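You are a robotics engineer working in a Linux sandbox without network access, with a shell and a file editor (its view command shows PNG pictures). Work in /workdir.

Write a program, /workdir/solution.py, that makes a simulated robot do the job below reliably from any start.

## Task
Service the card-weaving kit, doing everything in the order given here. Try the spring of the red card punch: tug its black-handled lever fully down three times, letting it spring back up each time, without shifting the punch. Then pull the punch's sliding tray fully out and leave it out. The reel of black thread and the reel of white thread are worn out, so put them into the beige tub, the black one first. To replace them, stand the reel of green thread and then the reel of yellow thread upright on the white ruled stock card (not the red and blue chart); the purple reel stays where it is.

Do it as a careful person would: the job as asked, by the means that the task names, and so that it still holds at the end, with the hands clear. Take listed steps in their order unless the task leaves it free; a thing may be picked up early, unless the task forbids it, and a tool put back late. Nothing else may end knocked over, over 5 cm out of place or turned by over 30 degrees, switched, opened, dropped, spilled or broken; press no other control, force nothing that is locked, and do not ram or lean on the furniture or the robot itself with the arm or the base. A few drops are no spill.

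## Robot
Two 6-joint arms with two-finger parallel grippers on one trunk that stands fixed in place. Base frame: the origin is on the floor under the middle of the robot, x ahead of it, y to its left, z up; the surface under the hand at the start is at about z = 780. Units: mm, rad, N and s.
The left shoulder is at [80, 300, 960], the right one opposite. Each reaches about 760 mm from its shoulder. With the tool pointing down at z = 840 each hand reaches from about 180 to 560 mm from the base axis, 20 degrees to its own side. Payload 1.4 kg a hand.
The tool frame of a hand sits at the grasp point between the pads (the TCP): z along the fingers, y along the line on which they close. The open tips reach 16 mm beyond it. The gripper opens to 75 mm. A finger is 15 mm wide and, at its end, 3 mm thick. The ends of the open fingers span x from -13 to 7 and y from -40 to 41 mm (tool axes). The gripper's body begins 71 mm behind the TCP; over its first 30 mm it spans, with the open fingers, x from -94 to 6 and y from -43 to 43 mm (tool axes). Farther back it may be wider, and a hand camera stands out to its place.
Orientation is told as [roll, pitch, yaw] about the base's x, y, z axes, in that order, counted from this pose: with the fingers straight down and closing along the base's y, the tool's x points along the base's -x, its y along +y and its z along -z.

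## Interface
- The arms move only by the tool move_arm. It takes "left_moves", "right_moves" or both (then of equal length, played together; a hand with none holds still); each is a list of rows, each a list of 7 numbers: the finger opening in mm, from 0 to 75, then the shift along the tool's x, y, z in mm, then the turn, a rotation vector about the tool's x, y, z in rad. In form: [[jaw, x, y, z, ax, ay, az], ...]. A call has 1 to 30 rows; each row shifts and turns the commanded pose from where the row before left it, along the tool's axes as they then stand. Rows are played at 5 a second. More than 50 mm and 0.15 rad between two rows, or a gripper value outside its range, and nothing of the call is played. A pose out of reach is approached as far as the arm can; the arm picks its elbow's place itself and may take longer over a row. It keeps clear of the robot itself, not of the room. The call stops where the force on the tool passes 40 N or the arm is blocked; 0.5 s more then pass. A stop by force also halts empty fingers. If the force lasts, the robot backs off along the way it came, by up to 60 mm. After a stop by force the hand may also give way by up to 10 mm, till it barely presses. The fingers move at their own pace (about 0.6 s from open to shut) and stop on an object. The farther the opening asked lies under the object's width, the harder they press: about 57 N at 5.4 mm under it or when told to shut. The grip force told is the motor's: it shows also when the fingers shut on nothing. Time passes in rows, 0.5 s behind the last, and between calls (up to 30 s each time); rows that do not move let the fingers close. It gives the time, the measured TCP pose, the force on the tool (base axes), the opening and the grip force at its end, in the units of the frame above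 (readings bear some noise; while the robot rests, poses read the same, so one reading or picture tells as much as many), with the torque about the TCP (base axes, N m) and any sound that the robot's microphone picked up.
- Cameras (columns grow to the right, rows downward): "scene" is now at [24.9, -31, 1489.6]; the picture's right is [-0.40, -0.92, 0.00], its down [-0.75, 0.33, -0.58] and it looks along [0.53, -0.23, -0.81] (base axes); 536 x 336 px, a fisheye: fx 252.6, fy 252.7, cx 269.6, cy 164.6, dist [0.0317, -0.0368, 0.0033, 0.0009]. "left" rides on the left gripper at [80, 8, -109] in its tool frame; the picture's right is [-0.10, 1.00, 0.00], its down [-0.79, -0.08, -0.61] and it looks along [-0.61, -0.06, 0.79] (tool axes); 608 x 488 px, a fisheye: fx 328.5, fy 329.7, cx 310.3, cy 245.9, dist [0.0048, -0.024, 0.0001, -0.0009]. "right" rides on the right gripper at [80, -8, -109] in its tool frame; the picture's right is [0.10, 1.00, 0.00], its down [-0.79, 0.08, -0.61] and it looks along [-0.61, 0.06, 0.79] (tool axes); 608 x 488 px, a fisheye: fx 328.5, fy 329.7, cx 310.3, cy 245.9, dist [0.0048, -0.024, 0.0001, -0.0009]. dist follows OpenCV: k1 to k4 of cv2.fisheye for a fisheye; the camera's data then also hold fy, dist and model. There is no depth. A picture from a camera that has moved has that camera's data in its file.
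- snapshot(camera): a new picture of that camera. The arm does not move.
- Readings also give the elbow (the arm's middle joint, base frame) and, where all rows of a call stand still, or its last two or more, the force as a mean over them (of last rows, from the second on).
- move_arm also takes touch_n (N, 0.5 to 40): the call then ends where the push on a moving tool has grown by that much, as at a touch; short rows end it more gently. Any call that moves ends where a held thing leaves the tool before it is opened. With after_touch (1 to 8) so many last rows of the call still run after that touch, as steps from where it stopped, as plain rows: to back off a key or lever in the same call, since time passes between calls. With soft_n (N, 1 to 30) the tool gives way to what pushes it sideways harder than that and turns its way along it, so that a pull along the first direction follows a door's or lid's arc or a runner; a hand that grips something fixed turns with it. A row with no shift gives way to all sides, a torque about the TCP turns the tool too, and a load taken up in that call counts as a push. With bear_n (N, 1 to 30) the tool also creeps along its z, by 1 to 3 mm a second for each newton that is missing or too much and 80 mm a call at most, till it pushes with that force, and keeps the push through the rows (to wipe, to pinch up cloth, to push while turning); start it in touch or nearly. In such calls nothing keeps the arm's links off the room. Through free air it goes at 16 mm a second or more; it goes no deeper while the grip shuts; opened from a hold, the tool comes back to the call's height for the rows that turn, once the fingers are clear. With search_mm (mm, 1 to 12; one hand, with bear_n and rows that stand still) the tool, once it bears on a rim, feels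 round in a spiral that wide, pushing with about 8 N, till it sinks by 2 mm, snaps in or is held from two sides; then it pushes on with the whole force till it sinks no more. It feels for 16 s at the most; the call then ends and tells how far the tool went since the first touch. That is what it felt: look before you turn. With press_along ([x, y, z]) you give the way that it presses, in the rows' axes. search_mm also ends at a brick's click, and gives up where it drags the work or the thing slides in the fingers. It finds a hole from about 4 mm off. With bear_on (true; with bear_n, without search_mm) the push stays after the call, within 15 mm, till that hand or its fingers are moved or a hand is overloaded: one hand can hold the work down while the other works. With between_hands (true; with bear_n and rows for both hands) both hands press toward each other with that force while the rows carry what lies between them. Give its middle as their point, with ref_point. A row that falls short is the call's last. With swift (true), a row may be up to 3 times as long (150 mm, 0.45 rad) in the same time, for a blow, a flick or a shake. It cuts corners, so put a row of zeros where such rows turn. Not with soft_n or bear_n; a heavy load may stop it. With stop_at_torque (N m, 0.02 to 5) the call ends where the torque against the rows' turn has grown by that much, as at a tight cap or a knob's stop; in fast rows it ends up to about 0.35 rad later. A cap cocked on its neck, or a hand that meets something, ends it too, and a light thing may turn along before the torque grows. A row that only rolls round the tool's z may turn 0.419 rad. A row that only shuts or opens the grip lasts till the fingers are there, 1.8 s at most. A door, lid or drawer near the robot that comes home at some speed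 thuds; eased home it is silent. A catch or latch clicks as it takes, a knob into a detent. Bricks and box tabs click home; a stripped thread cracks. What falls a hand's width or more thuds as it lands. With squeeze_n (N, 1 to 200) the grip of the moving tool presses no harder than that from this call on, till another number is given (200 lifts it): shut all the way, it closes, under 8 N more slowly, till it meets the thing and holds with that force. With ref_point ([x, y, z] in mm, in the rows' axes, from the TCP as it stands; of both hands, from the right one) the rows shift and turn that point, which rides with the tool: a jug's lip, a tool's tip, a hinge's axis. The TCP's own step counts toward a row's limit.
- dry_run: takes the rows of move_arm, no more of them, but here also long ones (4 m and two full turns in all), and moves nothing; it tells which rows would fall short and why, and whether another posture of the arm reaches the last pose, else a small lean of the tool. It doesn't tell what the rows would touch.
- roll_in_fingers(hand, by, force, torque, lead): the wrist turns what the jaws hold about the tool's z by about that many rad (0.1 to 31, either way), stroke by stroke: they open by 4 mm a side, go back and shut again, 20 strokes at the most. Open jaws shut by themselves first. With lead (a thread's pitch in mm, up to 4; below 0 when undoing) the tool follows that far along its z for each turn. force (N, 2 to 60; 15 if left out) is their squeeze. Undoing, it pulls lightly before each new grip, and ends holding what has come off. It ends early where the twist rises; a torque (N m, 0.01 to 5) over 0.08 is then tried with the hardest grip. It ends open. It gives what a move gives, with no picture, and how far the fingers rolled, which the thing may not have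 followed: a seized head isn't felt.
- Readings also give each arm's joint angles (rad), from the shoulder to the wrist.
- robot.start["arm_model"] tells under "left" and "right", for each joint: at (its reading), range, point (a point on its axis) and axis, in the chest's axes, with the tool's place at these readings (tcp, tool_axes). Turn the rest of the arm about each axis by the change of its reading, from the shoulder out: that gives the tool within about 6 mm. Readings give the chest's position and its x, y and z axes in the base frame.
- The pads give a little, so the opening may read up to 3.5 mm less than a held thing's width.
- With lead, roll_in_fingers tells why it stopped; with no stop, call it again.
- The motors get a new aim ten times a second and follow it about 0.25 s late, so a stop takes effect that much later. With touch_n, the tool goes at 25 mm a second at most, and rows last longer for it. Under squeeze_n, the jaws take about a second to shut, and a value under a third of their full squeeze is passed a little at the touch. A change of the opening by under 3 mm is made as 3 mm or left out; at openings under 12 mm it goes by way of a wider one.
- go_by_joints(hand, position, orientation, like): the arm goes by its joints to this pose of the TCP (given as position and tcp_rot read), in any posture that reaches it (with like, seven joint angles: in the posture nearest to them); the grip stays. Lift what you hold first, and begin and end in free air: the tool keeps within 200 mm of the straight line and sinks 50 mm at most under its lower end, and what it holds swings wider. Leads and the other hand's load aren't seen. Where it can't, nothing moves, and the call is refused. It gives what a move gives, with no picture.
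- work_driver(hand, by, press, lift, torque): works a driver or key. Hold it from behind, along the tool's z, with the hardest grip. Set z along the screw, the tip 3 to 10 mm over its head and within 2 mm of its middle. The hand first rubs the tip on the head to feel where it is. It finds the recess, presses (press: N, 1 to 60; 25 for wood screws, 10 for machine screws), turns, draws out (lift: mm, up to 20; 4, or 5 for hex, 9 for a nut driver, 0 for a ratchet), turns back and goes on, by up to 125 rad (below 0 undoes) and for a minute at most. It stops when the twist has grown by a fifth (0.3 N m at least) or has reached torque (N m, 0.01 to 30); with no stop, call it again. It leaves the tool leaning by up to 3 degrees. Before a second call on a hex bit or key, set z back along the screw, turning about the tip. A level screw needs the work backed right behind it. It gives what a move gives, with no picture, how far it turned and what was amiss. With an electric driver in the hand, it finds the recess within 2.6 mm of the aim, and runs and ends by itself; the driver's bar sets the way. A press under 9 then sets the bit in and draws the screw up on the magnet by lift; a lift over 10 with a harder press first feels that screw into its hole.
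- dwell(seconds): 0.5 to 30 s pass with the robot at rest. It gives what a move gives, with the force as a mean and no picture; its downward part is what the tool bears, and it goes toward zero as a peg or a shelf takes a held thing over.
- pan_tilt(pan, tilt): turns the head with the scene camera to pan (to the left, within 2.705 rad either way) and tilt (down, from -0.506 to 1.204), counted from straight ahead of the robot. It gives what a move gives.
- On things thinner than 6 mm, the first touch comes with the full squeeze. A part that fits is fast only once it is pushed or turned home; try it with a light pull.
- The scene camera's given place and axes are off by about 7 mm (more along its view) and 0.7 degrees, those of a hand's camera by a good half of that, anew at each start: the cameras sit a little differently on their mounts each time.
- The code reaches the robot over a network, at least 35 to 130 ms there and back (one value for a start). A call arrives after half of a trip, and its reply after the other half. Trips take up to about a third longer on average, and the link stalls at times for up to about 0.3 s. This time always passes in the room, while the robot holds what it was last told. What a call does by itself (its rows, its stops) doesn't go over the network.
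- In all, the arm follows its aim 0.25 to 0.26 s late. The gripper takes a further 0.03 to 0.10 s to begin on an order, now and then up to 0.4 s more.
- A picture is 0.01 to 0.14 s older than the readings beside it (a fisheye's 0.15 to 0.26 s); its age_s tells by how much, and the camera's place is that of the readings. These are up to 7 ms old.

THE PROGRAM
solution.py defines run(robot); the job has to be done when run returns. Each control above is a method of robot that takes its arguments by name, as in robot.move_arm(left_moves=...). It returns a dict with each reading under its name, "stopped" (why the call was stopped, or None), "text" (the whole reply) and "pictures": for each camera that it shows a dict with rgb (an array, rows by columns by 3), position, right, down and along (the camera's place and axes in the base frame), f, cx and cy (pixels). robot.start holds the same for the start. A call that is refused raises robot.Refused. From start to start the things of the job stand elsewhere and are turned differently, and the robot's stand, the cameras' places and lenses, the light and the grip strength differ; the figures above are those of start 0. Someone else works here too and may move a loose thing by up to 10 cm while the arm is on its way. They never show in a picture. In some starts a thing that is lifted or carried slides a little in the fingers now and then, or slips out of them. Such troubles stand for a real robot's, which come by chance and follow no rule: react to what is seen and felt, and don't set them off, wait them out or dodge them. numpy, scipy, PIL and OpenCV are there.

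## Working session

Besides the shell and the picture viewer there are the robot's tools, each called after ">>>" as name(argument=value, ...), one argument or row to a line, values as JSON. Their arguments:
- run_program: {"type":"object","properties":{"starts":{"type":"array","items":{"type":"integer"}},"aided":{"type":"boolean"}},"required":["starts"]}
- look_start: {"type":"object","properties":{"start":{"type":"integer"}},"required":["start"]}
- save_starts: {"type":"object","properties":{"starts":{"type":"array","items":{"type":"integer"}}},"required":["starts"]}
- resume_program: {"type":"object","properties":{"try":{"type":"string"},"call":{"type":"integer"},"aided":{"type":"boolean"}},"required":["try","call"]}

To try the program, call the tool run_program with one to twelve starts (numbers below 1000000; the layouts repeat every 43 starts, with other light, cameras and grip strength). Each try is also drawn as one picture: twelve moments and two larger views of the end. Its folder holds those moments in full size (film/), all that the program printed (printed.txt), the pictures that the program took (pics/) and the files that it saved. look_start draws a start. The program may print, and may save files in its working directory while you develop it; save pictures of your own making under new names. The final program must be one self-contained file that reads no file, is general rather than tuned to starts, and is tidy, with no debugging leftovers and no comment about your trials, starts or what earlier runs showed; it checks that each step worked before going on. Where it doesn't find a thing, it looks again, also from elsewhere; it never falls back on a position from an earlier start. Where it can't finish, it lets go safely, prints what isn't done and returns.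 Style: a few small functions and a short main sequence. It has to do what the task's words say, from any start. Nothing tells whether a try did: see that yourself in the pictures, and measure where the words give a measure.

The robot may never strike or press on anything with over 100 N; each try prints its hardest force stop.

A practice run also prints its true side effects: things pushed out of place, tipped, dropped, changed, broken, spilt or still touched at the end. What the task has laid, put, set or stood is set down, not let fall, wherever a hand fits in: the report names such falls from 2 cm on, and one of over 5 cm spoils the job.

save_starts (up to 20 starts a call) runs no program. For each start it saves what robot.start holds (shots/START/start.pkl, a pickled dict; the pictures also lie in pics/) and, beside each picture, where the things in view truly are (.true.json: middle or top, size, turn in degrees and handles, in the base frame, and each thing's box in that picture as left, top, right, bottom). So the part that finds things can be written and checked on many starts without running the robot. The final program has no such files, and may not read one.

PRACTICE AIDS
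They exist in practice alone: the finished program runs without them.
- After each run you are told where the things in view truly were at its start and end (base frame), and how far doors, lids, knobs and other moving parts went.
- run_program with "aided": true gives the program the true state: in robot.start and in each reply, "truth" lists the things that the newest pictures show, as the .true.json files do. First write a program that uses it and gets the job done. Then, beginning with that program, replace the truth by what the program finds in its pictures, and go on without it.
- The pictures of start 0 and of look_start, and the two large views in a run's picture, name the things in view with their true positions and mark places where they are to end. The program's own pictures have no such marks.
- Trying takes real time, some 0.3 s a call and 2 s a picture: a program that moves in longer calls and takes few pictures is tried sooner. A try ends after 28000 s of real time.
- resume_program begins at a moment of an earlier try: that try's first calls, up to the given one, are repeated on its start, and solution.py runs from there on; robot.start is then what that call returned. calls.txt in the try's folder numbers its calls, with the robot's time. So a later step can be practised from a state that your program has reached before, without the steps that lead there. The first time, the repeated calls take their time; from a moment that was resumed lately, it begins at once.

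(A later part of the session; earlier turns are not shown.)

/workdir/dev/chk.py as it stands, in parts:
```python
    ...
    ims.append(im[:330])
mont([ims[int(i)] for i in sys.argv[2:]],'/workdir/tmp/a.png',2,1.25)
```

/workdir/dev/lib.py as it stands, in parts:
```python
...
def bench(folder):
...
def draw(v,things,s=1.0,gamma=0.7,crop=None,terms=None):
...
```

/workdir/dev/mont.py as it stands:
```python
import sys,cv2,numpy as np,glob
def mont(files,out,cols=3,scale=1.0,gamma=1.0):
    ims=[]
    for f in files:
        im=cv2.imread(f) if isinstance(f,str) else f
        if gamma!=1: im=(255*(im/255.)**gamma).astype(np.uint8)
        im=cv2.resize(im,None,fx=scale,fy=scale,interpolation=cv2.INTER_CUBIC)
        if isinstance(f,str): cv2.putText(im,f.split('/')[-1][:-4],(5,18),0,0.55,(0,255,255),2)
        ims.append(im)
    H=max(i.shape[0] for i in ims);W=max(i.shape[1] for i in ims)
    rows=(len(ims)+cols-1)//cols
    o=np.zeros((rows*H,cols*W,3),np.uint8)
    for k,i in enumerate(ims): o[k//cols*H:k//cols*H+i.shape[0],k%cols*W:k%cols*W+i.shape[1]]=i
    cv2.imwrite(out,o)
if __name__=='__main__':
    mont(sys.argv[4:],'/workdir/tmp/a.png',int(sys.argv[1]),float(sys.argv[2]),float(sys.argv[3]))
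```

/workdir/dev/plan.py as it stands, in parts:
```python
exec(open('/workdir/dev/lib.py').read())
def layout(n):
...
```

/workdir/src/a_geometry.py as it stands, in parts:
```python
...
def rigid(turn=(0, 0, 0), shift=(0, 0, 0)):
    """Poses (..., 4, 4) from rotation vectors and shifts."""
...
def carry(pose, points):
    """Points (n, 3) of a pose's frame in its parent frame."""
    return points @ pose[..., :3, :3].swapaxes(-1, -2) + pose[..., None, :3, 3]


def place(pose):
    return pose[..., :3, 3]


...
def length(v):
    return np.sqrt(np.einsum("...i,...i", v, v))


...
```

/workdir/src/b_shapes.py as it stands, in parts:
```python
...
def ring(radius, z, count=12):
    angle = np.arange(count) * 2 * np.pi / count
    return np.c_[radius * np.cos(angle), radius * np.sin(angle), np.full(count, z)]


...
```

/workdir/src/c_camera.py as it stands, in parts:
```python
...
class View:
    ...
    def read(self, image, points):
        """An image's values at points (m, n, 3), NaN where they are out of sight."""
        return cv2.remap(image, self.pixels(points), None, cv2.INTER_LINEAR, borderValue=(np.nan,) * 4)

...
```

View /workdir/runs/020_start0/film.png

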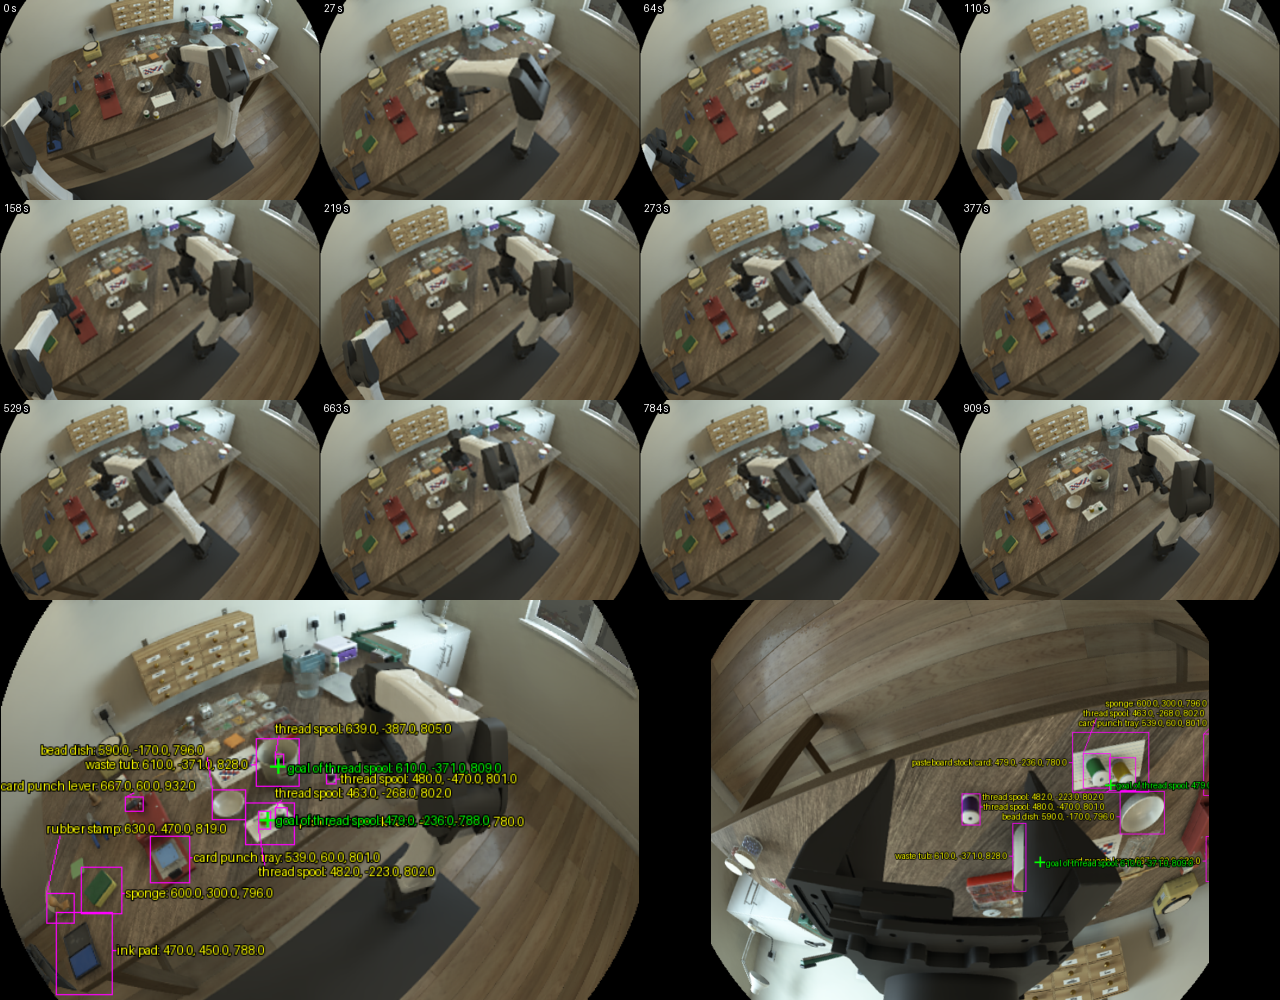

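```bash
cd /workdir/runs/020_start0; grep "==" log.txt | tr '\n' ' '; echo; grep -v "      lag" log.txt | awk '/== state/{c++} c==5' | cut -c1-150 | sed 's/move_reel>//' | head -70
```

```text
== state 59 == state 80 == state 102 == state 125 == state 153 == state 369 == state 423 == state 473 == state 510 
== state 153
#154 242s inspect>view_point>travel>park>travel l n14 [289.8 404.2 990.3] y1 t5 l0 F[3.9 1.  1.9] w51.8 g0.1
#155 245s inspect>view_point>travel r n12 [ 540.  -173.4  963.2] y5 t20 l-0 F[5.7 1.5 3.8] w74.9 g0.0
#157 picture 25 right inspect>refresh>look>view
   view 22 ties 5 0.6s
   fit tub v1 n1 [ 626.9 -356.4  780. ] yaw0 up1.00 s0.75 moved [-0.9  0.6  0. ] 0.0s
   fit white v1 n1 [ 603.6 -181.   805.5] yaw0 up1.00 s0.79 moved [-0.4  0.9  0. ] 0.2s
   fit black v1 n1 [ 604.1 -149.   805.5] yaw0 up1.00 s0.74 moved [0.1 0.8 0. ] 0.0s
   plan_pick ['black', 'tub'] right [ 603.4 -153.8  878.4] y95 t15 l-16 .. [ 603.4 -153.8  826.4] y95 t15 l-16 .. [ 603.4 -153.8  826.4] y95 t15 l-16 
#158 254s pick>approach>travel r n15 [ 605.6 -156.6  882.8] y95 t15 l-16 F[7.1 1.6 1.9] w74.9 g0.1
#159 256s pick>approach>grip r n5 [ 603.  -153.9  876.7] y95 t15 l-16 F[-4.1 -0.9 -0.5] w46.1 g0.0
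#160 257s pick>approach>steer r n3 [ 604.5 -153.5  879.7] y95 t15 l-16 F[3.6 1.  0.7] w46.1 g0.0
#162 picture 26 right pick>approach>refresh>look>view
   view 23 ties 6 0.6s
   fit card v1 n1 [ 492.8 -229.2  780. ] yaw90 up1.00 s0.91 moved [-0.5  2.5  0. ] 0.0s
   fit white v1 n1 [ 604.4 -182.   805.5] yaw0 up1.00 s0.88 moved [ 0.4 -0.1  0. ] 0.1s
   fit green v1 n1 [ 425.8 -106.7  801.5] yaw0 up1.00 s0.74 moved [-1.8  0.2  0. ] 0.0s
   fit yellow v1 n1 [ 399.  -149.6  801.5] yaw0 up1.00 s0.76 moved [-1.3  1.4  0. ] 0.0s
   fit black v1 n1 [ 603.8 -150.1  805.5] yaw0 up1.00 s0.00 moved [-0.2 -1.1  0. ] 0.0s
   fit black v1 n4225 [ 603.9 -150.1  805.5] yaw0 up1.00 s0.00 moved [-0.2 -1.1  0. ] 0.0s
#163 263s pick>approach>inspect>view_point>travel r n15 [ 542.5 -172.5  953.6] y5 t20 l0 F[12.5  3.3  3.8] w46.1 g0.0
#165 picture 27 right pick>approach>inspect>refresh>look>view
   view 24 ties 6 0.6s
   fit tub v1 n1 [ 625.8 -357.2  780. ] yaw0 up1.00 s0.76 moved [-2.1 -0.2  0. ] 0.0s
   fit white v1 n1 [ 603.6 -181.9  805.5] yaw0 up1.00 s0.80 moved [-0.4  0.1  0. ] 0.2s
   fit black v1 n1 [ 604.  -150.1  805.5] yaw0 up1.00 s0.75 moved [-0.1 -1.   0. ] 0.0s
   plan_pick ['black', 'tub'] right [ 602.7 -155.3  878. ] y85 t20 l-16 .. [ 602.7 -155.3  826. ] y85 t20 l-16 .. [ 602.7 -155.3  826. ] y85 t20 l-16 
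#166 272s pick>approach>travel r n14 [ 602.9 -155.4  883.3] y85 t20 l-16 F[-5.  -0.9  0.7] w46.1 g0.1
#167 273s pick>approach>grip r n5 [ 602.5 -153.9  883.3] y85 t20 l-16 F[-4.   0.6 -0.5] w46.1 g0.1
#168 274s pick>approach>steer r n3 [ 603.4 -154.8  879.7] y85 t20 l-16 F[-2.9  0.1  1.1] w46.1 g0.0
#170 picture 28 right pick>approach>refresh>look>view
   view 25 ties 6 0.6s
   fit card v1 n1 [ 491.7 -231.   780. ] yaw88 up1.00 s0.91 moved [-1.6  0.8  0. ] 0.0s
   fit white v1 n1 [ 603.7 -182.4  805.5] yaw0 up1.00 s0.85 moved [-0.3 -0.5  0. ] 0.1s
   fit green v1 n1 [ 426.6 -106.8  801.5] yaw0 up1.00 s0.76 moved [-0.9  0.1  0. ] 0.0s
   fit yellow v1 n1 [ 399.6 -150.4  801.5] yaw0 up1.00 s0.78 moved [-0.6  0.6  0. ] 0.0s
   fit black v1 n1 [ 603.8 -149.5  805.5] yaw0 up1.00 s0.00 moved [-0.2  0.6  0. ] 0.0s
   fit black v1 n4225 [ 603.8 -149.6  805.5] yaw0 up1.00 s0.00 moved [-0.2  0.5  0. ] 0.0s
#171 280s pick>approach>inspect>view_point>travel r n14 [ 542.5 -173.2  950.7] y6 t19 l0 F[-0.5 -1.  -2.2] w46.1 g0.2
#173 picture 29 right pick>approach>inspect>refresh>look>view
   view 26 ties 6 0.7s
   fit tub v1 n1 [ 626.8 -357.1  780. ] yaw0 up1.00 s0.77 moved [-1.1 -0.2  0. ] 0.0s
   fit white v1 n1 [ 604.5 -181.6  805.5] yaw0 up1.00 s0.77 moved [0.5 0.4 0. ] 0.2s
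   fit green v1 n1 [ 427.9 -106.8  801.5] yaw0 up1.00 s0.55 moved [0.4 0.2 0. ] 0.0s
   fit green v1 n4225 [ 428.  -106.7  801.5] yaw0 up1.00 s0.55 moved [0.5 0.2 0. ] 0.0s
   fit black v1 n1 [ 604.3 -149.6  805.5] yaw0 up1.00 s0.74 moved [0.4 0.5 0. ] 0.0s
   plan_pick ['black', 'tub'] right [ 603.1 -154.8  878. ] y85 t20 l-16 .. [ 603.1 -154.8  826. ] y85 t20 l-16 .. [ 603.1 -154.8  826. ] y85 t20 l-16 
#174 288s pick>approach>travel r n14 [ 604.4 -154.   886.5] y85 t20 l-17 F[-1.2  0.8  1.5] w46.1 g0.0
#175 290s pick>approach>grip r n5 [ 604.1 -152.9  886.5] y85 t20 l-17 F[-1.2 -0.3  2. ] w46.1 g0.0
#176 291s pick>approach>steer r n3 [ 603.5 -155.4  875.9] y85 t20 l-16 F[-0.6  0.   0.5] w46.1 g0.1
#178 picture 30 right pick>approach>refresh>look>view
   view 27 ties 6 0.6s
   fit card v1 n1 [ 492.9 -229.4  780. ] yaw90 up1.00 s0.91 moved [-0.4  2.4  0. ] 0.0s
   fit white v1 n1 [ 604.4 -182.4  805.5] yaw0 up1.00 s0.85 moved [ 0.4 -0.5  0. ] 0.1s
   fit green v1 n1 [ 426.6 -106.7  801.5] yaw0 up1.00 s0.75 moved [-0.9  0.2  0. ] 0.0s
   fit yellow v1 n1 [ 399.2 -150.2  801.5] yaw0 up1.00 s0.78 moved [-1.   0.8  0. ] 0.0s
   fit black v1 n1 [ 604.3 -149.4  805.5] yaw0 up1.00 s0.00 moved [-0.   0.2  0. ] 0.0s
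   fit black v1 n4225 [ 604.3 -149.4  805.5] yaw0 up1.00 s0.00 moved [-0.1  0.2  0. ] 0.0s
#179 296s pick>approach>inspect>view_point>travel r n14 [ 542.3 -171.1  953. ] y6 t19 l1 F[8.8 1.4 1.7] w46.1 g0.0
#181 picture 31 right pick>approach>inspect>refresh>look>view
   view 28 ties 6 0.6s
   fit tub v1 n1 [ 625.7 -356.4  780. ] yaw0 up1.00 s0.76 moved [-2.2  0.6  0. ] 0.0s
   fit white v1 n1 [ 603.2 -181.   805.5] yaw0 up1.00 s0.78 moved [-0.8  0.9  0. ] 0.2s
   fit green v1 n1 [ 427.4 -107.2  801.5] yaw0 up1.00 s0.55 moved [-0.1 -0.2  0. ] 0.0s
   fit green v1 n4225 [ 427.4 -107.1  801.5] yaw0 up1.00 s0.55 moved [-0.1 -0.2  0. ] 0.0s
   fit black v1 n1 [ 603.2 -149.   805.5] yaw0 up1.00 s0.76 moved [-1.1  0.6  0. ] 0.0s
   plan_pick ['black', 'tub'] right [ 602.6 -153.8  878.4] y95 t15 l-16 .. [ 602.6 -153.8  826.4] y95 t15 l-16 .. [ 602.6 -153.8  826.4] y95 t15 l-16 
#182 305s pick>approach>travel r n15 [ 602.7 -156.   882.2] y95 t15 l-16 F[-13.5  -3.6  -1.4] w46.1 g0.0
#183 307s pick>approach>grip r n5 [ 602.7 -156.   882.2] y95 t15 l-16 F[-6.9 -1.6  0. ] w46.1 g0.0
#184 308s pick>approach>steer r n3 [ 604.6 -154.6  879. ] y95 t15 l-16 F[-2.7 -1.3  0.8] w46.1 g0.0
```

```bash
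cd /workdir/runs/020_start0; grep -v "      lag" log.txt | awk '/^#33[5-9] /{c=1} /^#47[3] /{c=0} c' | grep -v "   view\|picture\|fit \(card\|green\|yellow\|purple\|punch\|dish\)" | cut -c1-140 | sed 's/move_reel>//' | head -150
```

```text
#335 610s pick>follow>steer r n3 [ 600.2 -141.6  856.9] y-77 t40 l8 F[-10.5  -4.4  -1. ] w47.9 g0.0
#336 611s pick>follow>steer r n4 [ 601.  -142.4  843.7] y-76 t40 l8 F[5.2 3.  0.5] w47.9 g0.1
#337 613s pick>follow>steer r n4 [ 600.6 -142.6  823.9] y-76 t40 l8 F[-0.1 -0.2  2.4] w47.9 g0.1
#338 616s pick>grip r n5 [ 598.7 -143.3  816.9] y-76 t40 l7 F[3.5 2.  0.3] w26.3 g15.7
#339 618s pick>steer r n5 [ 595.7 -143.4  826.9] y-76 t40 l6 F[ 1.4  1.3 -1.6] w26.3 g16.6
#340 619s pick>steer r n5 [ 599.9 -141.6  862.6] y-76 t40 l8 F[ 0.1 -0.2 -2.2] w26.3 g16.6
#341 621s pick>steer r n4 [ 601.3 -141.   880.8] y-76 t40 l9 F[ 6.3  1.7 -0.9] w26.3 g17.2
   fit black v1 n1089 [ 616.2 -165.2  865.2] yaw-63 up0.99 s0.61 0.2s
   fit black v1 n1 [ 605.9 -146.1  869.2] yaw-61 up0.99 s0.34 0.0s
   plan_put ['tub'] right [ 598.4 -354.2  947.5] y6 t31 l0 .. [ 612.8 -354.2  890. ] y6 t28 l0 .. [ 627.2 -354.2  832.5] y5 t25 l0 0.3s
#344 627s put>approach>travel r n17 [ 596.8 -353.9  953.1] y5 t31 l0 F[4.8 0.3 1. ] w26.3 g16.9
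#345 629s put>approach>steer r n3 [ 598.2 -353.3  952.5] y6 t31 l0 F[-2.4  1.   0.1] w26.3 g16.8
#346 630s put>approach>steer r n3 [ 599.2 -354.2  950.9] y6 t31 l-0 F[0.3 0.8 2.1] w26.3 g16.2
   fit black v1 n1089 [ 613.7 -356.4  939.9] yaw-13 up0.94 s0.62 0.1s
   fit black v1 n1 [ 624.8 -355.1  932.6] yaw-4 up0.99 s0.43 0.0s
   fit white v1 n1 [ 603.1 -182.8  805.5] yaw0 up1.00 s0.66 moved [-1.2 -0.9  0. ] 0.0s
   fit tub v1 n1 [ 626.  -355.5  780. ] yaw0 up1.00 s0.71 moved [ 1.4 -0.2  0. ] 0.0s
   plan_put ['tub'] right [ 609.  -353.2  944.1] y6 t36 l0 .. [ 623.4 -353.2  886.6] y5 t33 l0 .. [ 637.8 -353.2  829.1] y5 t30 l0 1.7s
#349 635s put>approach>travel r n4 [ 607.8 -352.7  944.6] y6 t35 l-0 F[ 7.6 -1.6  0.9] w26.3 g16.7
#350 637s put>approach>steer r n3 [ 607.9 -352.4  943.2] y5 t36 l0 F[ 0.6 -0.8 -1.5] w26.3 g16.9
   fit black v1 n1089 [ 621.1 -355.   930.5] yaw-7 up0.99 s0.54 0.1s
   fit black v1 n1 [ 623.  -355.7  933.7] yaw-11 up0.90 s0.37 0.0s
   fit white v1 n1 [ 602.9 -182.   805.5] yaw0 up1.00 s0.65 moved [-1.4 -0.1  0. ] 0.0s
   fit tub v1 n1 [ 625.8 -356.   780. ] yaw0 up1.00 s0.74 moved [-0.3 -0.5  0. ] 0.0s
#353 640s put>follow>steer r n4 [ 613.2 -353.9  938.9] y5 t36 l0 F[-4.1  0.2 -0.7] w26.3 g17.2
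#354 642s put>follow>steer r n4 [ 614.4 -353.3  924.4] y5 t35 l0 F[-3.7  0.3 -0.5] w26.3 g16.9
#355 643s put>follow>steer r n4 [ 618.3 -353.3  907.5] y5 t34 l0 F[-1.8  0.5  0.4] w26.3 g17.2
#356 645s put>follow>steer r n4 [ 622.2 -354.5  885.5] y5 t32 l-0 F[-3.3 -0.8  0.6] w26.3 g17.0
#357 646s put>follow>steer r n4 [ 627.1 -352.7  865.5] y5 t32 l0 F[-12.2   1.7  -1.7] w26.3 g17.5
#358 647s put>follow>steer r n4 [ 633.9 -353.4  849.2] y5 t31 l-0 F[-7.  -0.2  0.2] w26.3 g16.2
#359 649s put>follow>steer r n4 [ 638.5 -353.9  830.7] y5 t30 l-0 F[-11.7   0.7   0.6] w26.3 g16.4
#360 650s put>let_go>grip r n5 [ 639.3 -354.   830. ] y5 t30 l-0 F[-0.5 -0.6  1.2] w36.4 g0.0
#361 652s put>steer r n4 [ 631.8 -353.1  834.3] y5 t30 l0 F[ 5.  -0.2 -1.3] w36.4 g0.0
#362 654s put>steer r n5 [ 626.3 -354.2  865.6] y5 t32 l-0 F[10.7 -1.2 -1.3] w36.4 g0.0
#365 657s put>steer r n4 [ 625.4 -353.3  888. ] y5 t33 l-0 F[-1.3  0.6 -1.9] w36.4 g0.0
#366 658s put>steer r n4 [ 619.6 -353.5  907.1] y5 t34 l0 F[ 5.9 -0.4 -1.8] w36.4 g0.0
#367 660s put>steer r n4 [ 612.1 -353.5  924.9] y6 t35 l-0 F[ 8.1 -1.4  0.4] w36.4 g0.1
#368 661s put>steer r n4 [ 608.1 -354.4  943.3] y6 t36 l-0 F[ 4.1 -0.1 -1. ] w36.4 g0.0
#369 663s put>grip r n5 [ 606.9 -354.9  942.7] y6 t35 l0 F[-2.3  0.8 -1.2] w74.9 g0.1
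== state 369
#370 666s inspect>view_point>travel r n7 [ 537.3 -193.1  966.9] y-2 t21 l0 F[3.2 1.1 0.5] w74.9 g0.0
   fit tub v1 n1 [ 623.6 -356.8  780. ] yaw0 up1.00 s0.73 moved [-2.2 -0.8  0. ] 0.0s
   fit black v1 n1 [ 645.1 -352.8  819.5] yaw-20 up0.94 s0.28 moved [-7.7  3.4  0. ] 0.1s
   fit black v1 n4225 [ 638.  -362.9  805.5] yaw0 up1.00 s0.57 moved [-14.7  -6.7 -14. ] 0.0s
   fit white v1 n1 [ 601.9 -182.2  805.5] yaw0 up1.00 s0.72 moved [-2.3 -0.3  0. ] 0.0s
   plan_pick ['white', 'tub'] right [ 599.2 -186.5  878.2] y58 t20 l-8 .. [ 599.2 -186.5  826.2] y58 t20 l-8 .. [ 599.2 -186.5  826.2] y58 t
#373 674s pick>approach>travel r n11 [ 598.5 -186.9  892.4] y58 t20 l-9 F[-6.7 -1.1 -1.1] w74.9 g0.1
#374 676s pick>approach>grip r n5 [ 600.2 -182.7  890.4] y58 t21 l-9 F[-1.2 -0.5  0.2] w46.1 g0.0
#375 678s pick>approach>steer r n4 [ 598.  -187.2  877.1] y58 t20 l-8 F[ 1.4 -0.3  2.1] w46.1 g0.1
   fit white v1 n1 [ 603.7 -183.   805.5] yaw0 up1.00 s0.67 moved [ 1.8 -0.8  0. ] 0.0s
#378 682s pick>follow>steer r n4 [ 601.6 -186.5  868.2] y58 t20 l-8 F[-0.1 -0.2  1.9] w46.1 g0.0
#379 683s pick>follow>steer r n3 [ 600.5 -187.9  856.2] y58 t20 l-8 F[-5.3 -0.2 -0.2] w46.1 g0.2
#380 684s pick>follow>steer r n4 [ 601.7 -188.5  846. ] y58 t20 l-8 F[0. 1. 2.] w46.1 g0.0
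#381 686s pick>follow>steer r n4 [ 601.4 -187.5  828.4] y58 t20 l-8 F[0.1 0.9 2.3] w46.1 g0.2
#382 687s pick>follow>steer r n3 [ 600.1 -187.7  823.6] y58 t20 l-8 F[-2.1 -0.2  1.4] w46.1 g0.0
#383 688s pick>follow>steer r n3 [ 601.  -187.6  824. ] y58 t20 l-8 F[-8.7 -1.7 -0.3] w46.1 g0.1
#384 689s pick>follow>steer r n3 [ 600.8 -188.2  825.1] y58 t20 l-8 F[-7.1 -1.3 -1.5] w46.1 g0.1
#385 692s pick>grip r n5 [ 600.5 -187.7  824.1] y58 t20 l-8 F[-2.9 -1.1  0.4] w27.0 g16.3
#386 693s pick>steer r n4 [ 597.5 -187.6  832.4] y58 t19 l-7 F[12.3  3.2  0.1] w26.6 g16.7
#387 695s pick>steer r n5 [ 600.9 -187.5  859.8] y58 t20 l-8 F[14.6  3.4 -0.9] w26.6 g16.7
#388 696s pick>steer r n4 [ 600.3 -186.8  875.3] y58 t20 l-8 F[-7.7 -1.6 -3.2] w26.6 g16.2
   fit white v1 n1089 [ 606.5 -180.4  846.9] yaw67 up0.93 s0.57 0.2s
   fit white v1 n1 [ 604.3 -181.5  857.4] yaw68 up1.00 s0.58 0.0s
   plan_put ['tub'] right [ 579.4 -356.   961.1] y6 t26 l0 .. [ 593.8 -356.   903.6] y6 t23 l0 .. [ 608.2 -356.   846.1] y6 t20 l0 2.6s
#391 706s put>approach>travel r n18 [ 578.7 -353.1  970.9] y7 t27 l0 F[-0.6 -0.2  0.3] w26.6 g16.8
#392 707s put>approach>steer r n3 [ 578.2 -355.8  964. ] y6 t26 l0 F[4.3 0.5 2.9] w26.6 g16.4
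   fit white v1 n1089 [ 598.4 -354.7  962.8] yaw19 up0.78 s0.65 0.2s
   fit white v1 n1 [ 585.5 -354.7  945.2] yaw-4 up0.99 s0.33 0.0s
   fit black v1 n1 [ 643.8 -359.4  819.5] yaw-16 up0.94 s0.24 moved [-9.  -3.1  0. ] 0.0s
   fit black v1 n4225 [ 572.  -376.1  801.5] yaw0 up1.00 s0.00 moved [-80.8 -19.9 -18. ] 0.0s
   fit tub v1 n1 [ 625.6 -356.1  780. ] yaw0 up1.00 s0.68 moved [-0.2 -0.1  0. ] 0.0s
   plan_put ['tub'] right [ 587.3 -337.7  954.1] y-36 t31 l0 .. [ 598.3 -347.   896.6] y-35 t28 l0 .. [ 609.3 -356.2  839.1] y-34 t25 l0 3.2
#395 715s put>approach>travel r n11 [ 585.5 -336.6  958.1] y-35 t31 l0 F[ 6.8 -0.1  1.2] w26.6 g16.5
#396 717s put>approach>steer r n3 [ 585.8 -338.   959.2] y-36 t31 l0 F[-3.4 -0.8 -0.5] w26.6 g16.9
#397 718s put>approach>steer r n3 [ 588.  -337.5  959.3] y-36 t31 l1 F[-1.5 -0.1  1. ] w26.6 g16.7
#398 719s put>approach>steer r n3 [ 588.  -336.9  951.3] y-36 t31 l-0 F[-4.9 -0.9 -1.6] w26.6 g16.6
   fit white v1 n1089 [ 587.9 -335.2  937.9] yaw-21 up0.99 s0.49 0.1s
   fit white v1 n1 [ 604.4 -348.4  952.5] yaw-11 up0.73 s0.30 0.0s
   fit black v1 n1 [ 635.6 -360.6  819.5] yaw-19 up0.94 s0.51 moved [-17.2  -4.4   0. ] 0.0s
   fit black v1 n4225 [ 675.7 -284.5  801.5] yaw0 up1.00 s0.00 moved [ 22.9  71.7 -18. ] 0.0s
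   fit tub v1 n1 [ 625.2 -357.4  780. ] yaw0 up1.00 s0.64 moved [-0.4 -1.3  0. ] 0.0s
   fit tub v1 n676 [ 625.1 -357.4  780. ] yaw0 up1.00 s0.64 moved [-0.5 -1.3  0. ] 0.0s
#401 723s put>follow>steer r n4 [ 590.1 -340.1  935.5] y-36 t30 l-0 F[-3.8 -0.8 -0.8] w26.6 g15.7
#402 724s put>follow>steer r n4 [ 595.6 -346.2  917.2] y-35 t29 l0 F[2.9 1.4 1.7] w26.6 g16.3
#403 726s put>follow>steer r n4 [ 596.7 -348.2  895.2] y-35 t28 l-0 F[-12.5   0.1  -1.6] w26.6 g16.3
#404 727s put>follow>steer r n4 [ 600.7 -351.   877.1] y-35 t27 l-0 F[-0.1  0.7  0.5] w26.6 g16.0
#405 728s put>follow>steer r n4 [ 607.9 -355.   864.5] y-34 t27 l0 F[-2.1  0.9  1.4] w27.0 g16.3
#406 730s put>follow>steer r n3 [ 608.6 -355.1  863.7] y-34 t27 l0 F[1.2 0.9 4.4] w26.6 g16.5
#407 731s put>follow>steer r n3 [ 608.3 -355.2  863.2] y-34 t27 l1 F[-0.3 -0.3  3.8] w26.6 g16.7
#408 732s put>follow>steer r n3 [ 608.4 -355.9  863.4] y-34 t27 l1 F[ 5.2 -0.5  5.1] w26.6 g16.3
#409 733s put>follow>steer r n3 [ 605.8 -353.9  859.4] y-34 t26 l0 F[2.2 0.7 5.8] w27.0 g17.2
#410 734s put>follow>steer r n4 [ 596.9 -354.   821.1] y-34 t22 l-2 F[-11.4   1.6   0. ] w26.6 g16.0
#411 736s put>follow>steer r n4 [ 602.6 -356.9  824. ] y-34 t23 l-1 F[-2.5  0.1 -1. ] w26.6 g16.0
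#412 737s put>follow>steer r n4 [ 610.2 -356.9  835.9] y-34 t25 l0 F[14.8 -0.9 -0.2] w26.6 g16.1
#413 738s put>follow>steer r n3 [ 609.7 -357.6  838.4] y-34 t25 l1 F[ 7.3  0.4 -0.8] w26.6 g17.0
#414 740s put>let_go>grip r n5 [ 610.2 -358.2  838.5] y-34 t25 l1 F[ 3.   0.3 -1.6] w35.6 g0.0
#415 742s put>steer r n4 [ 607.3 -357.6  860.4] y-34 t27 l0 F[10.1 -1.2  0.3] w35.6 g0.0
#416 743s put>steer r n4 [ 602.9 -351.8  878.9] y-34 t27 l0 F[2.2 0.1 0. ] w35.6 g0.0
#419 746s put>steer r n4 [ 596.5 -347.6  894.8] y-34 t28 l-0 F[ 2.5 -0.3 -1. ] w35.6 g0.1
#420 748s put>steer r n4 [ 592.9 -344.6  913.3] y-36 t29 l-0 F[ 9.7 -0.2  0.7] w35.6 g0.1
#421 749s put>steer r n4 [ 591.2 -343.5  936.2] y-36 t30 l0 F[ 0.7 -0.9 -1.5] w35.6 g0.0
#422 751s put>steer r n4 [ 586.3 -338.3  955.2] y-36 t31 l-0 F[ 7.2 -1.7  0.2] w35.6 g0.0
#423 753s put>grip r n5 [ 586.3 -338.3  955.2] y-36 t31 l-0 F[4.4 0.3 1.2] w74.9 g0.0
== state 423
#424 757s inspect>view_point>travel r n13 [ 393.7 -131.2  970.3] y2 t11 l-1 F[-1.2 -0.3 -1.2] w74.9 g0.0
   plan_pick ['green', 'card'] right [ 422.8 -109.7  865.7] y2 t15 l0 .. [ 422.8 -109.7  813.7] y2 t15 l0 .. [ 422.8 -109.7  813.7] y2 t15 l
#427 761s pick>approach>travel r n5 [ 424.  -110.9  879. ] y2 t16 l-0 F[-2.9 -2.3  1. ] w74.9 g0.0
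#428 764s pick>approach>grip r n5 [ 423.6 -110.3  876.7] y2 t16 l-0 F[-0.7  0.   1.8] w46.1 g0.1
#429 765s pick>approach>steer r n3 [ 422.5 -111.9  866.2] y3 t15 l-0 F[-4.1 -2.1  0.8] w46.1 g0.0
#432 769s pick>follow>steer r n4 [ 424.9 -108.8  849.2] y2 t15 l-0 F[0.1 0.2 1.6] w46.1 g0.1
#433 770s pick>follow>steer r n4 [ 422.8 -110.3  830.4] y2 t15 l0 F[-4.9 -2.3  1.7] w46.1 g0.1
#434 772s pick>follow>steer r n4 [ 422.2 -108.1  814.7] y2 t15 l0 F[-0.8 -0.4  2.3] w46.1 g0.0
#435 775s pick>grip r n5 [ 423.  -110.3  812.4] y2 t15 l0 F[-0.1 -0.2  1.5] w25.9 g16.4
#436 776s pick>steer r n4 [ 418.2 -111.8  819.3] y2 t13 l0 F[-0.3  0.4 -3.9] w25.9 g16.3
#437 778s pick>steer r n5 [ 423.9 -109.7  847.9] y2 t15 l0 F[-0.3 -0.4 -2.4] w25.9 g17.0
#438 779s pick>steer r n4 [ 422.1 -109.8  866.2] y2 t15 l-0 F[-0.4  0.3 -1.7] w25.9 g17.0
   plan_put ['card'] right [ 490.3 -200.7  861.8] y-3 t2 l0 .. [ 490.3 -200.7  809.8] y-3 t2 l0 .. [ 490.3 -200.7  809.8] y-3 t2 l0 0.2s
#441 784s put>approach>travel r n8 [ 489.9 -198.3  871.2] y-3 t3 l-0 F[-9.9 -1.4 -1.5] w25.9 g16.5
#442 785s put>approach>steer r n3 [ 490.  -201.8  862.2] y-3 t1 l0 F[-1.8 -0.3  0.5] w25.9 g16.6
   fit tub v1 n1 [ 625.2 -371.1  780. ] yaw0 up1.00 s0.51 moved [  0.1 -13.7   0. ] 0.0s
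   fit tub v1 n676 [ 494.2 -225.2  780. ] yaw0 up1.00 s0.57 moved [-130.9  132.2    0. ] 0.0s
   fit white v1 n1 [ 620.7 -372.2  837.9] yaw-22 up0.80 s0.18 moved [-5.2 -2.6  0. ] 0.0s
   fit white v1 n4225 [ 573.  -378.2  801.5] yaw0 up1.00 s0.54 moved [-52.9  -8.7 -36.4] 0.0s
   plan_put ['card'] right [ 495.  -229.   857.3] y-109 t-6 l0 .. [ 495.  -229.   805.3] y-109 t-6 l0 .. [ 495.  -229.   805.3] y-109 t-6 l0
#445 795s put>approach>travel r n27 [ 494.4 -227.8  859.2] y-109 t-6 l0 F[ 9.3  0.3 -0.6] w25.9 g16.0
#446 796s put>approach>steer r n3 [ 493.3 -229.7  857.5] y-109 t-6 l-0 F[ 1.2  0.9 -1.3] w25.9 g16.7
   fit tub v1 n1 [ 625.7 -365.   780. ] yaw0 up1.00 s0.58 moved [ 0.5 -7.6  0. ] 0.0s
   fit tub v1 n676 [ 668.9 -236.7  780. ] yaw0 up1.00 s0.59 moved [ 43.7 120.7   0. ] 0.0s
   plan_put ['card'] right [ 492.1 -240.3  870. ] y-108 t9 l0 .. [ 492.1 -240.3  818. ] y-108 t9 l0 .. [ 492.1 -240.3  818. ] y-108 t9 l0 0.
#449 801s put>approach>travel r n6 [ 491.2 -239.2  875.9] y-108 t8 l0 F[-6.3 -1.4 -1.3] w25.9 g16.6
#450 802s put>approach>steer r n3 [ 493.1 -240.7  875.3] y-108 t8 l1 F[-3.2 -1.2  0.5] w25.9 g16.3
#451 803s put>approach>steer r n3 [ 491.2 -240.6  870.3] y-108 t9 l-0 F[-3.8 -2.3  0.3] w25.9 g16.9
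   fit tub v1 n1 [ 624.6 -366.2  780. ] yaw0 up1.00 s0.48 moved [-0.5 -8.8  0. ] 0.0s
   fit tub v1 n676 [ 667.9 -237.6  780. ] yaw0 up1.00 s0.56 moved [ 42.8 119.8   0. ] 0.0s
   fit white v1 n1 [ 633.8 -366.8  837.9] yaw-22 up0.80 s0.15 moved [7.8 2.8 0. ] 0.0s
   fit white v1 n4225 [ 512.8 -266.9  801.5] yaw0 up1.00 s0.57 moved [-113.1  102.7  -36.4] 0.0s
   plan_put ['card'] right [ 486.5 -203.8  866. ] y-3 t9 l0 .. [ 486.5 -203.8  814. ] y-3 t9 l0 .. [ 486.5 -203.8  814. ] y-3 t9 l0 0.2s
#454 812s put>approach>travel r n27 [ 485.8 -207.9  875.3] y-3 t9 l-0 F[-1.5 -0.9  0.1] w25.9 g17.2
#455 813s put>approach>steer r n3 [ 487.5 -202.9  867.9] y-2 t9 l-0 F[-7.  -2.5  0.3] w25.9 g16.6
   fit tub v1 n1 [ 622.  -365.7  780. ] yaw0 up1.00 s0.57 moved [-3.1 -8.3  0. ] 0.0s
   fit tub v1 n676 [ 622.2 -365.8  780. ] yaw0 up1.00 s0.57 moved [-3.  -8.4  0. ] 0.0s
   fit white v1 n1 [ 629.1 -364.9  837.9] yaw-14 up0.80 s0.15 moved [3.2 4.7 0. ] 0.0s
   fit white v1 n4225 [ 575.7 -382.8  801.5] yaw0 up1.00 s0.55 moved [-50.3 -13.2 -36.4] 0.0s
   plan_put ['card'] right [ 467.7 -264.4  859.4] y5 t-3 l0 .. [ 488.2 -260.8  807.4] y5 t-3 l0 .. [ 488.2 -260.8  807.4] y5 t-3 l0 0.2s
#458 818s put>approach>travel r n5 [ 469.2 -264.8  868.9] y5 t-1 l-0 F[-4.1  0.7 -1. ] w25.9 g16.4
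#459 819s put>approach>steer r n3 [ 466.6 -263.5  860.2] y5 t-3 l-0 F[-10.2  -0.9  -0.6] w25.9 g16.8
   fit tub v1 n1 [ 624.3 -369.1  780. ] yaw0 up1.00 s0.70 moved [ -0.9 -11.7   0. ] 0.0s
   fit white v1 n1 [ 616.5 -387.1  837.9] yaw-22 up0.80 s0.38 moved [ -9.5 -17.6   0. ] 0.0s
   fit white v1 n4225 [ 573.6 -385.7  805.5] yaw0 up1.00 s0.59 moved [-52.3 -16.1 -32.4] 0.0s
#462 823s put>follow>steer r n4 [ 472.4 -264.4  842.7] y5 t-3 l-0 F[2.  0.9 0.9] w25.9 g16.6
```

```bash
cd /workdir; cat > dev/show.py <<'EOF'
exec(open('/workdir/dev/lib.py').read())
import types
b=bench(glob.glob(f'/workdir/runs/{sys.argv[1]}*')[0]); cols,s=int(sys.argv[2]),float(sys.argv[3]); ims=[]
for a in sys.argv[4:]:
    v=b.views[int(a)] if a[0]!='#' else min(b.views,key=lambda v:abs(v.log['n']-int(a[1:])))
    i=b.views.index(v); T=dict(b.views[min(i+1,len(b.views)-1)].log['things']); v.pose=v.log['pose']
    if v.log['held']: T[v.log['held']]=v.log['tool']@v.log['load']
    im=draw(v,T,s,0.65,terms=[0]); cv2.putText(im,f"{i} #{v.log['n']}",(5,18),0,0.6,(0,255,255),2); ims.append(im)
mont(ims,'/workdir/tmp/a.png',cols)
EOF
python3 dev/show.py 020 4 0.8 23 25 '#348' '#352' '#358' '#366' '#372' '#385' '#392' '#399' '#415' '#420'
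```

```text
(no output)
```

View /workdir/tmp/a.png

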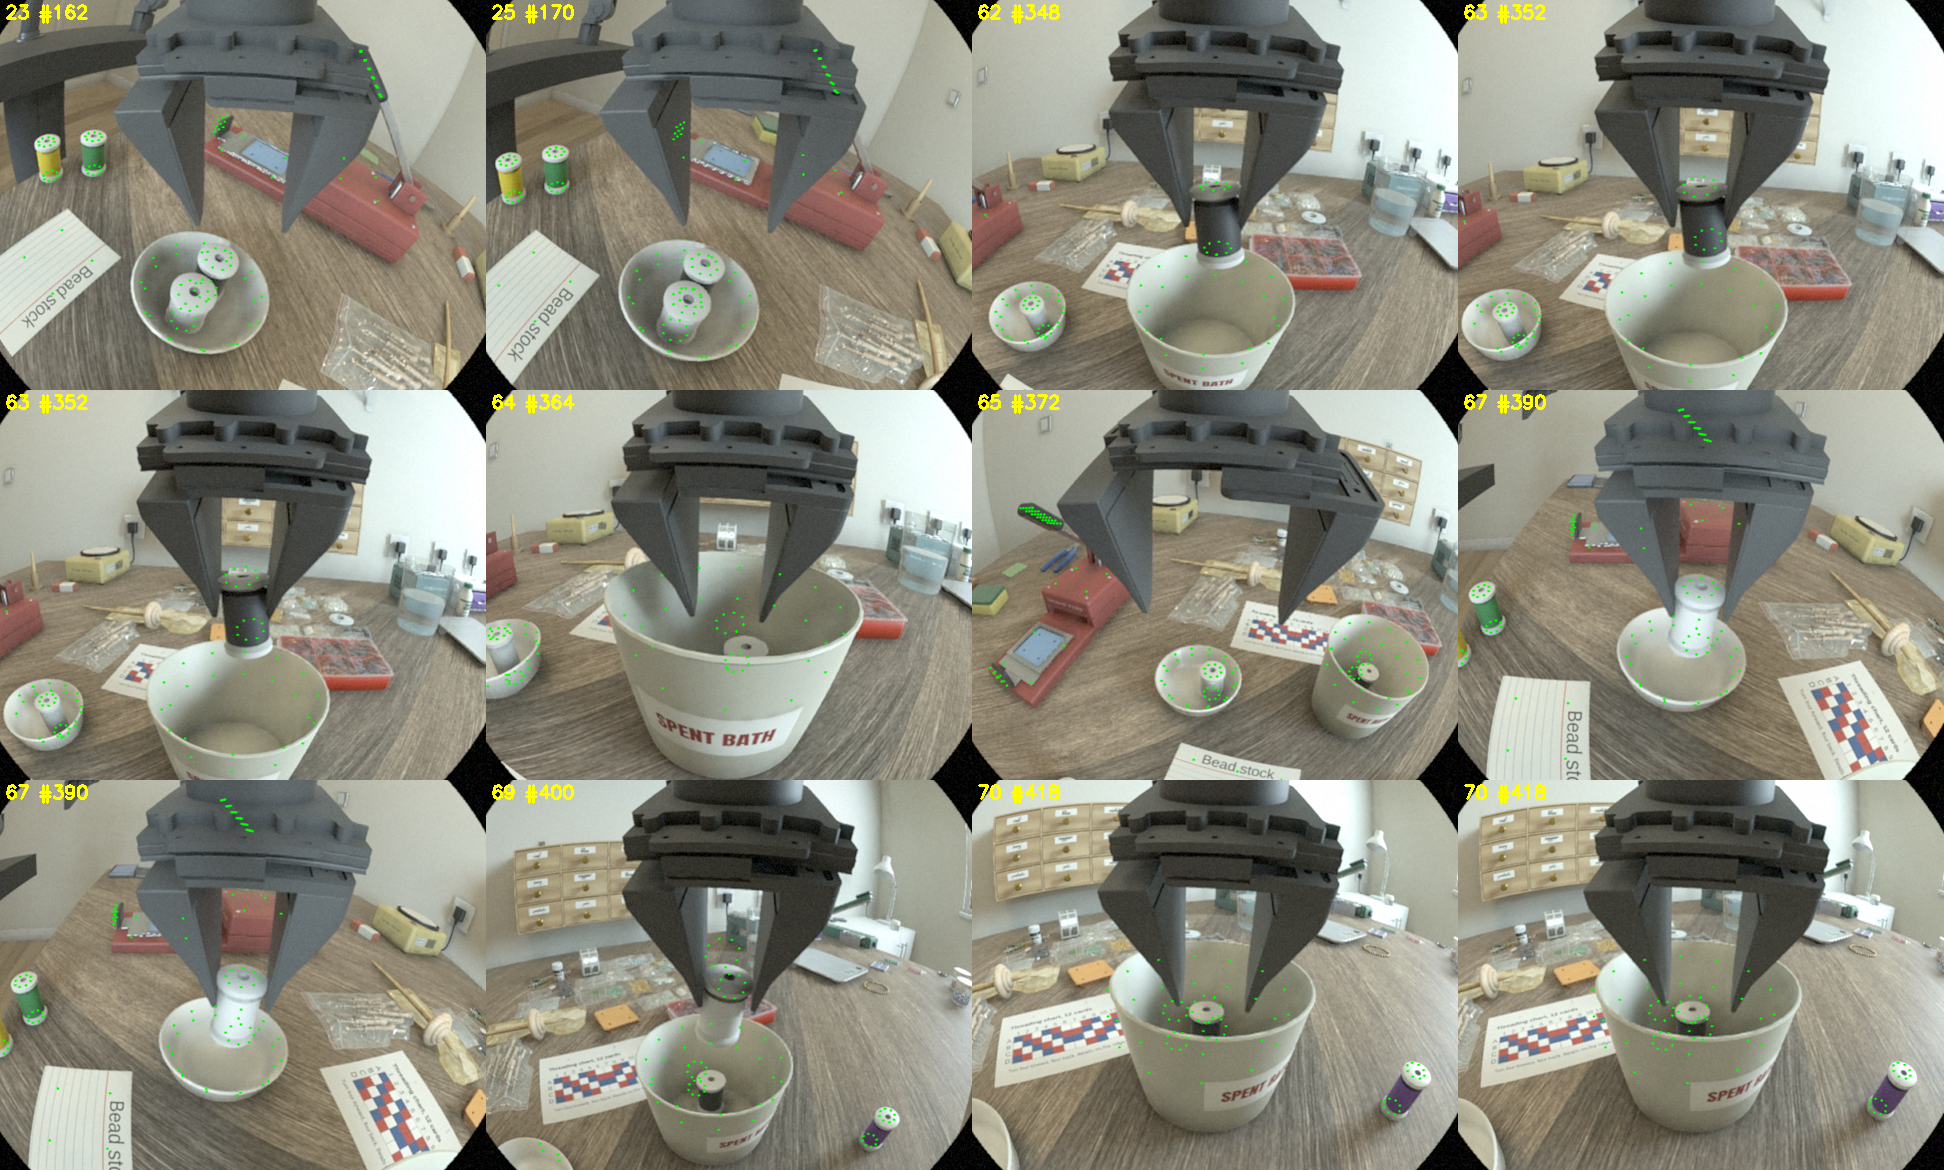

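```bash
cd /workdir; cat > tmp/t.py <<'EOF'
exec(open('/workdir/dev/lib.py').read())
b=bench('/workdir/runs/020_start0'); G=np.array([13.5,4.2,0])
for i in [23,61,62,63,64,65,67,68,69,70]+list(range(72,len(b.views))):
    v=b.views[i]; v.pose=v.log['pose']; tr=b.raw['truths'][v.log['n']]
    for t in tr:
        if t['name']=='thread spool':
            c=np.array(t['centre'])+G
            if length(c-place(v.log['tool']))<160 and t.get('tilt',0)<30:
                P=rigid(shift=c); s=''
                face=v.read(v.tones,carry(P,ring(8,21.5))[None])[0]; hole=v.read(v.tones,carry(P,ring(.5,21.5))[None])[0]
                if v.log['held'] and length(c-place(v.log['tool']))<40: s=f"held {v.log['held']} true {carry(np.linalg.inv(v.log['tool']),c[None])[0]} est {place(v.log['load'])}"
                print(i,c,t.get('tilt'),np.nanmedian(face,0),np.nanmedian(hole,0)[0].round(2),s)
print(t)
EOF
python3 tmp/t.py 2>&1 | grep -v Warn | head -50
```

```text
23 [ 603.5 -149.8  805. ] 0 [ 0.7  -0.18  0.15] -0.67 
23 [ 603.5 -181.8  805. ] 0 [ 0.68 -0.17  0.13] -0.86 
61 [ 603.5 -149.8  868. ] 1 [ 0.31 -0.11  0.13] -0.41 held black true [ 0.88 -3.9  14.42] est [ 2.16  0.   13.17]
61 [ 603.5 -181.8  805. ] 0 [ 0.5  -0.08  0.12] -0.94 
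62 [ 603.5 -356.8  939. ] 11 [-0.09 -0.06  0.03] -0.08 held black true [ 2.51 -2.68 12.42] est [-12.08  -1.08  29.57]
63 [ 613.5 -356.8  931. ] 9 [-0.06 -0.04  0.02] -0.12 held black true [ 2.56 -3.49 13.18] est [-6.7  -2.35 16.93]
64 [ 639.5 -363.8  805. ] 0 [ 0.12 -0.04  0.01] -0.41 
67 [ 601.5 -180.8  856. ] 0 [ 0.43 -0.2   0.21] 0.3 held white true [ 2.11  3.47 20.04] est [ 1.09  0.   19.37]
68 [ 586.5 -352.8  946. ] 10 [-0.13 -0.08  0.07] -0.02 held white true [ 0.08  3.17 18.82] est [ 1.09  0.   19.37]
69 [ 639.5 -363.8  805. ] 0 [ 0.38 -0.02  0.  ] -0.66 
69 [ 597.5 -341.8  934. ] 13 [-0.1  -0.11  0.12] 0.21 held white true [-0.2   2.57 20.25] est [-17.99   1.34   8.97]
70 [ 652.5 -382.8  805. ] 0 [ 0.18 -0.02  0.  ] -0.81 
72 [ 427.5 -107.8  801. ] 0 [ 0.69 -0.17  0.18] -0.64 
72 [ 400.5 -150.8  801. ] 0 [ 0.72 -0.17  0.18] -1.1 
73 [ 427.5 -108.8  855. ] 1 [ 0.02 -0.12  0.15] -0.75 held green true [-2.13 -0.94 12.15] est [-1.66 -0.   11.74]
73 [ 400.5 -150.8  801. ] 0 [ 0.74 -0.17  0.18] -1.11 
74 [ 493.5 -201.8  851. ] 13 [-0.04 -0.11  0.12] 0.05 held green true [-2.83 -0.82 11.28] est [-3.52 -1.69  7.79]
74 [ 400.5 -150.8  801. ] 0 [ 0.78 -0.09  0.12] -0.72 
75 [ 492.5 -231.8  846. ] 21 [ 0.4  -0.14  0.18] 0.7 held green true [-3.24 -0.53 11.24] est [-2.76 -3.12 -1.65]
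75 [ 400.5 -150.8  801. ] 0 [ 0.82 -0.1   0.15] -0.25 
76 [ 490.5 -245.8  859. ] 7 [ 0.68 -0.13  0.24] -0.2 held green true [-3.46  0.24 12.01] est [-4.68  0.95 12.66]
76 [ 400.5 -150.8  801. ] 0 [ 0.81 -0.08  0.16] -0.26 
77 [ 491.5 -203.8  857. ] 6 [-0.11 -0.09  0.12] -0.07 held green true [-2.   -1.63 11.3 ] est [-4.68  0.95 12.66]
77 [ 400.5 -150.8  801. ] 0 [ 0.81 -0.09  0.12] -0.64 
78 [ 470.5 -263.8  849. ] 18 [-0.14 -0.11  0.1 ] 0.16 held green true [-3.78 -0.16 10.97] est [-3.78 -0.29  4.66]
78 [ 400.5 -150.8  801. ] 0 [ 0.75 -0.1   0.11] -0.24 
81 [ 476.5 -263.8  802. ] 0 [ 0.88 -0.12  0.13] -0.3 
81 [ 400.5 -150.8  801. ] 0 [ 0.7  -0.14  0.16] -0.59 
82 [ 476.5 -263.8  802. ] 0 [ 0.9  -0.11  0.14] -0.33 
82 [ 399.5 -151.8  852. ] 0 [-0.14 -0.08  0.09] -0.94 held yellow true [-2.38 -1.07 12.53] est [-1.73 -0.   11.92]
83 [ 476.5 -263.8  802. ] 0 [ 0.79 -0.12  0.15] -0.37 
83 [ 492.5 -201.8  853. ] 0 [-0.14 -0.1   0.09] -0.5 held yellow true [-3.15 -0.73 12.12] est [-1.73 -0.   11.92]
84 [ 476.5 -263.8  802. ] 0 [ 0.86 -0.13  0.15] -0.92 
84 [ 495.5 -208.8  852. ] 25 [ 0.35 -0.12  0.04] 0.71 held yellow true [-1.42  0.15 12.66] est [-8.19  2.27  7.18]
{'name': 'rubber stamp', 'centre': [630.0, 470.0, 819.0], 'size': [62.0, 32.0, 78.0], 'yaw': -90.0, 'tilt': 0, 'foot_top_z': [780.0, 858.0], 'handles': [[630.0, 470.0, 841.0]]}
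```

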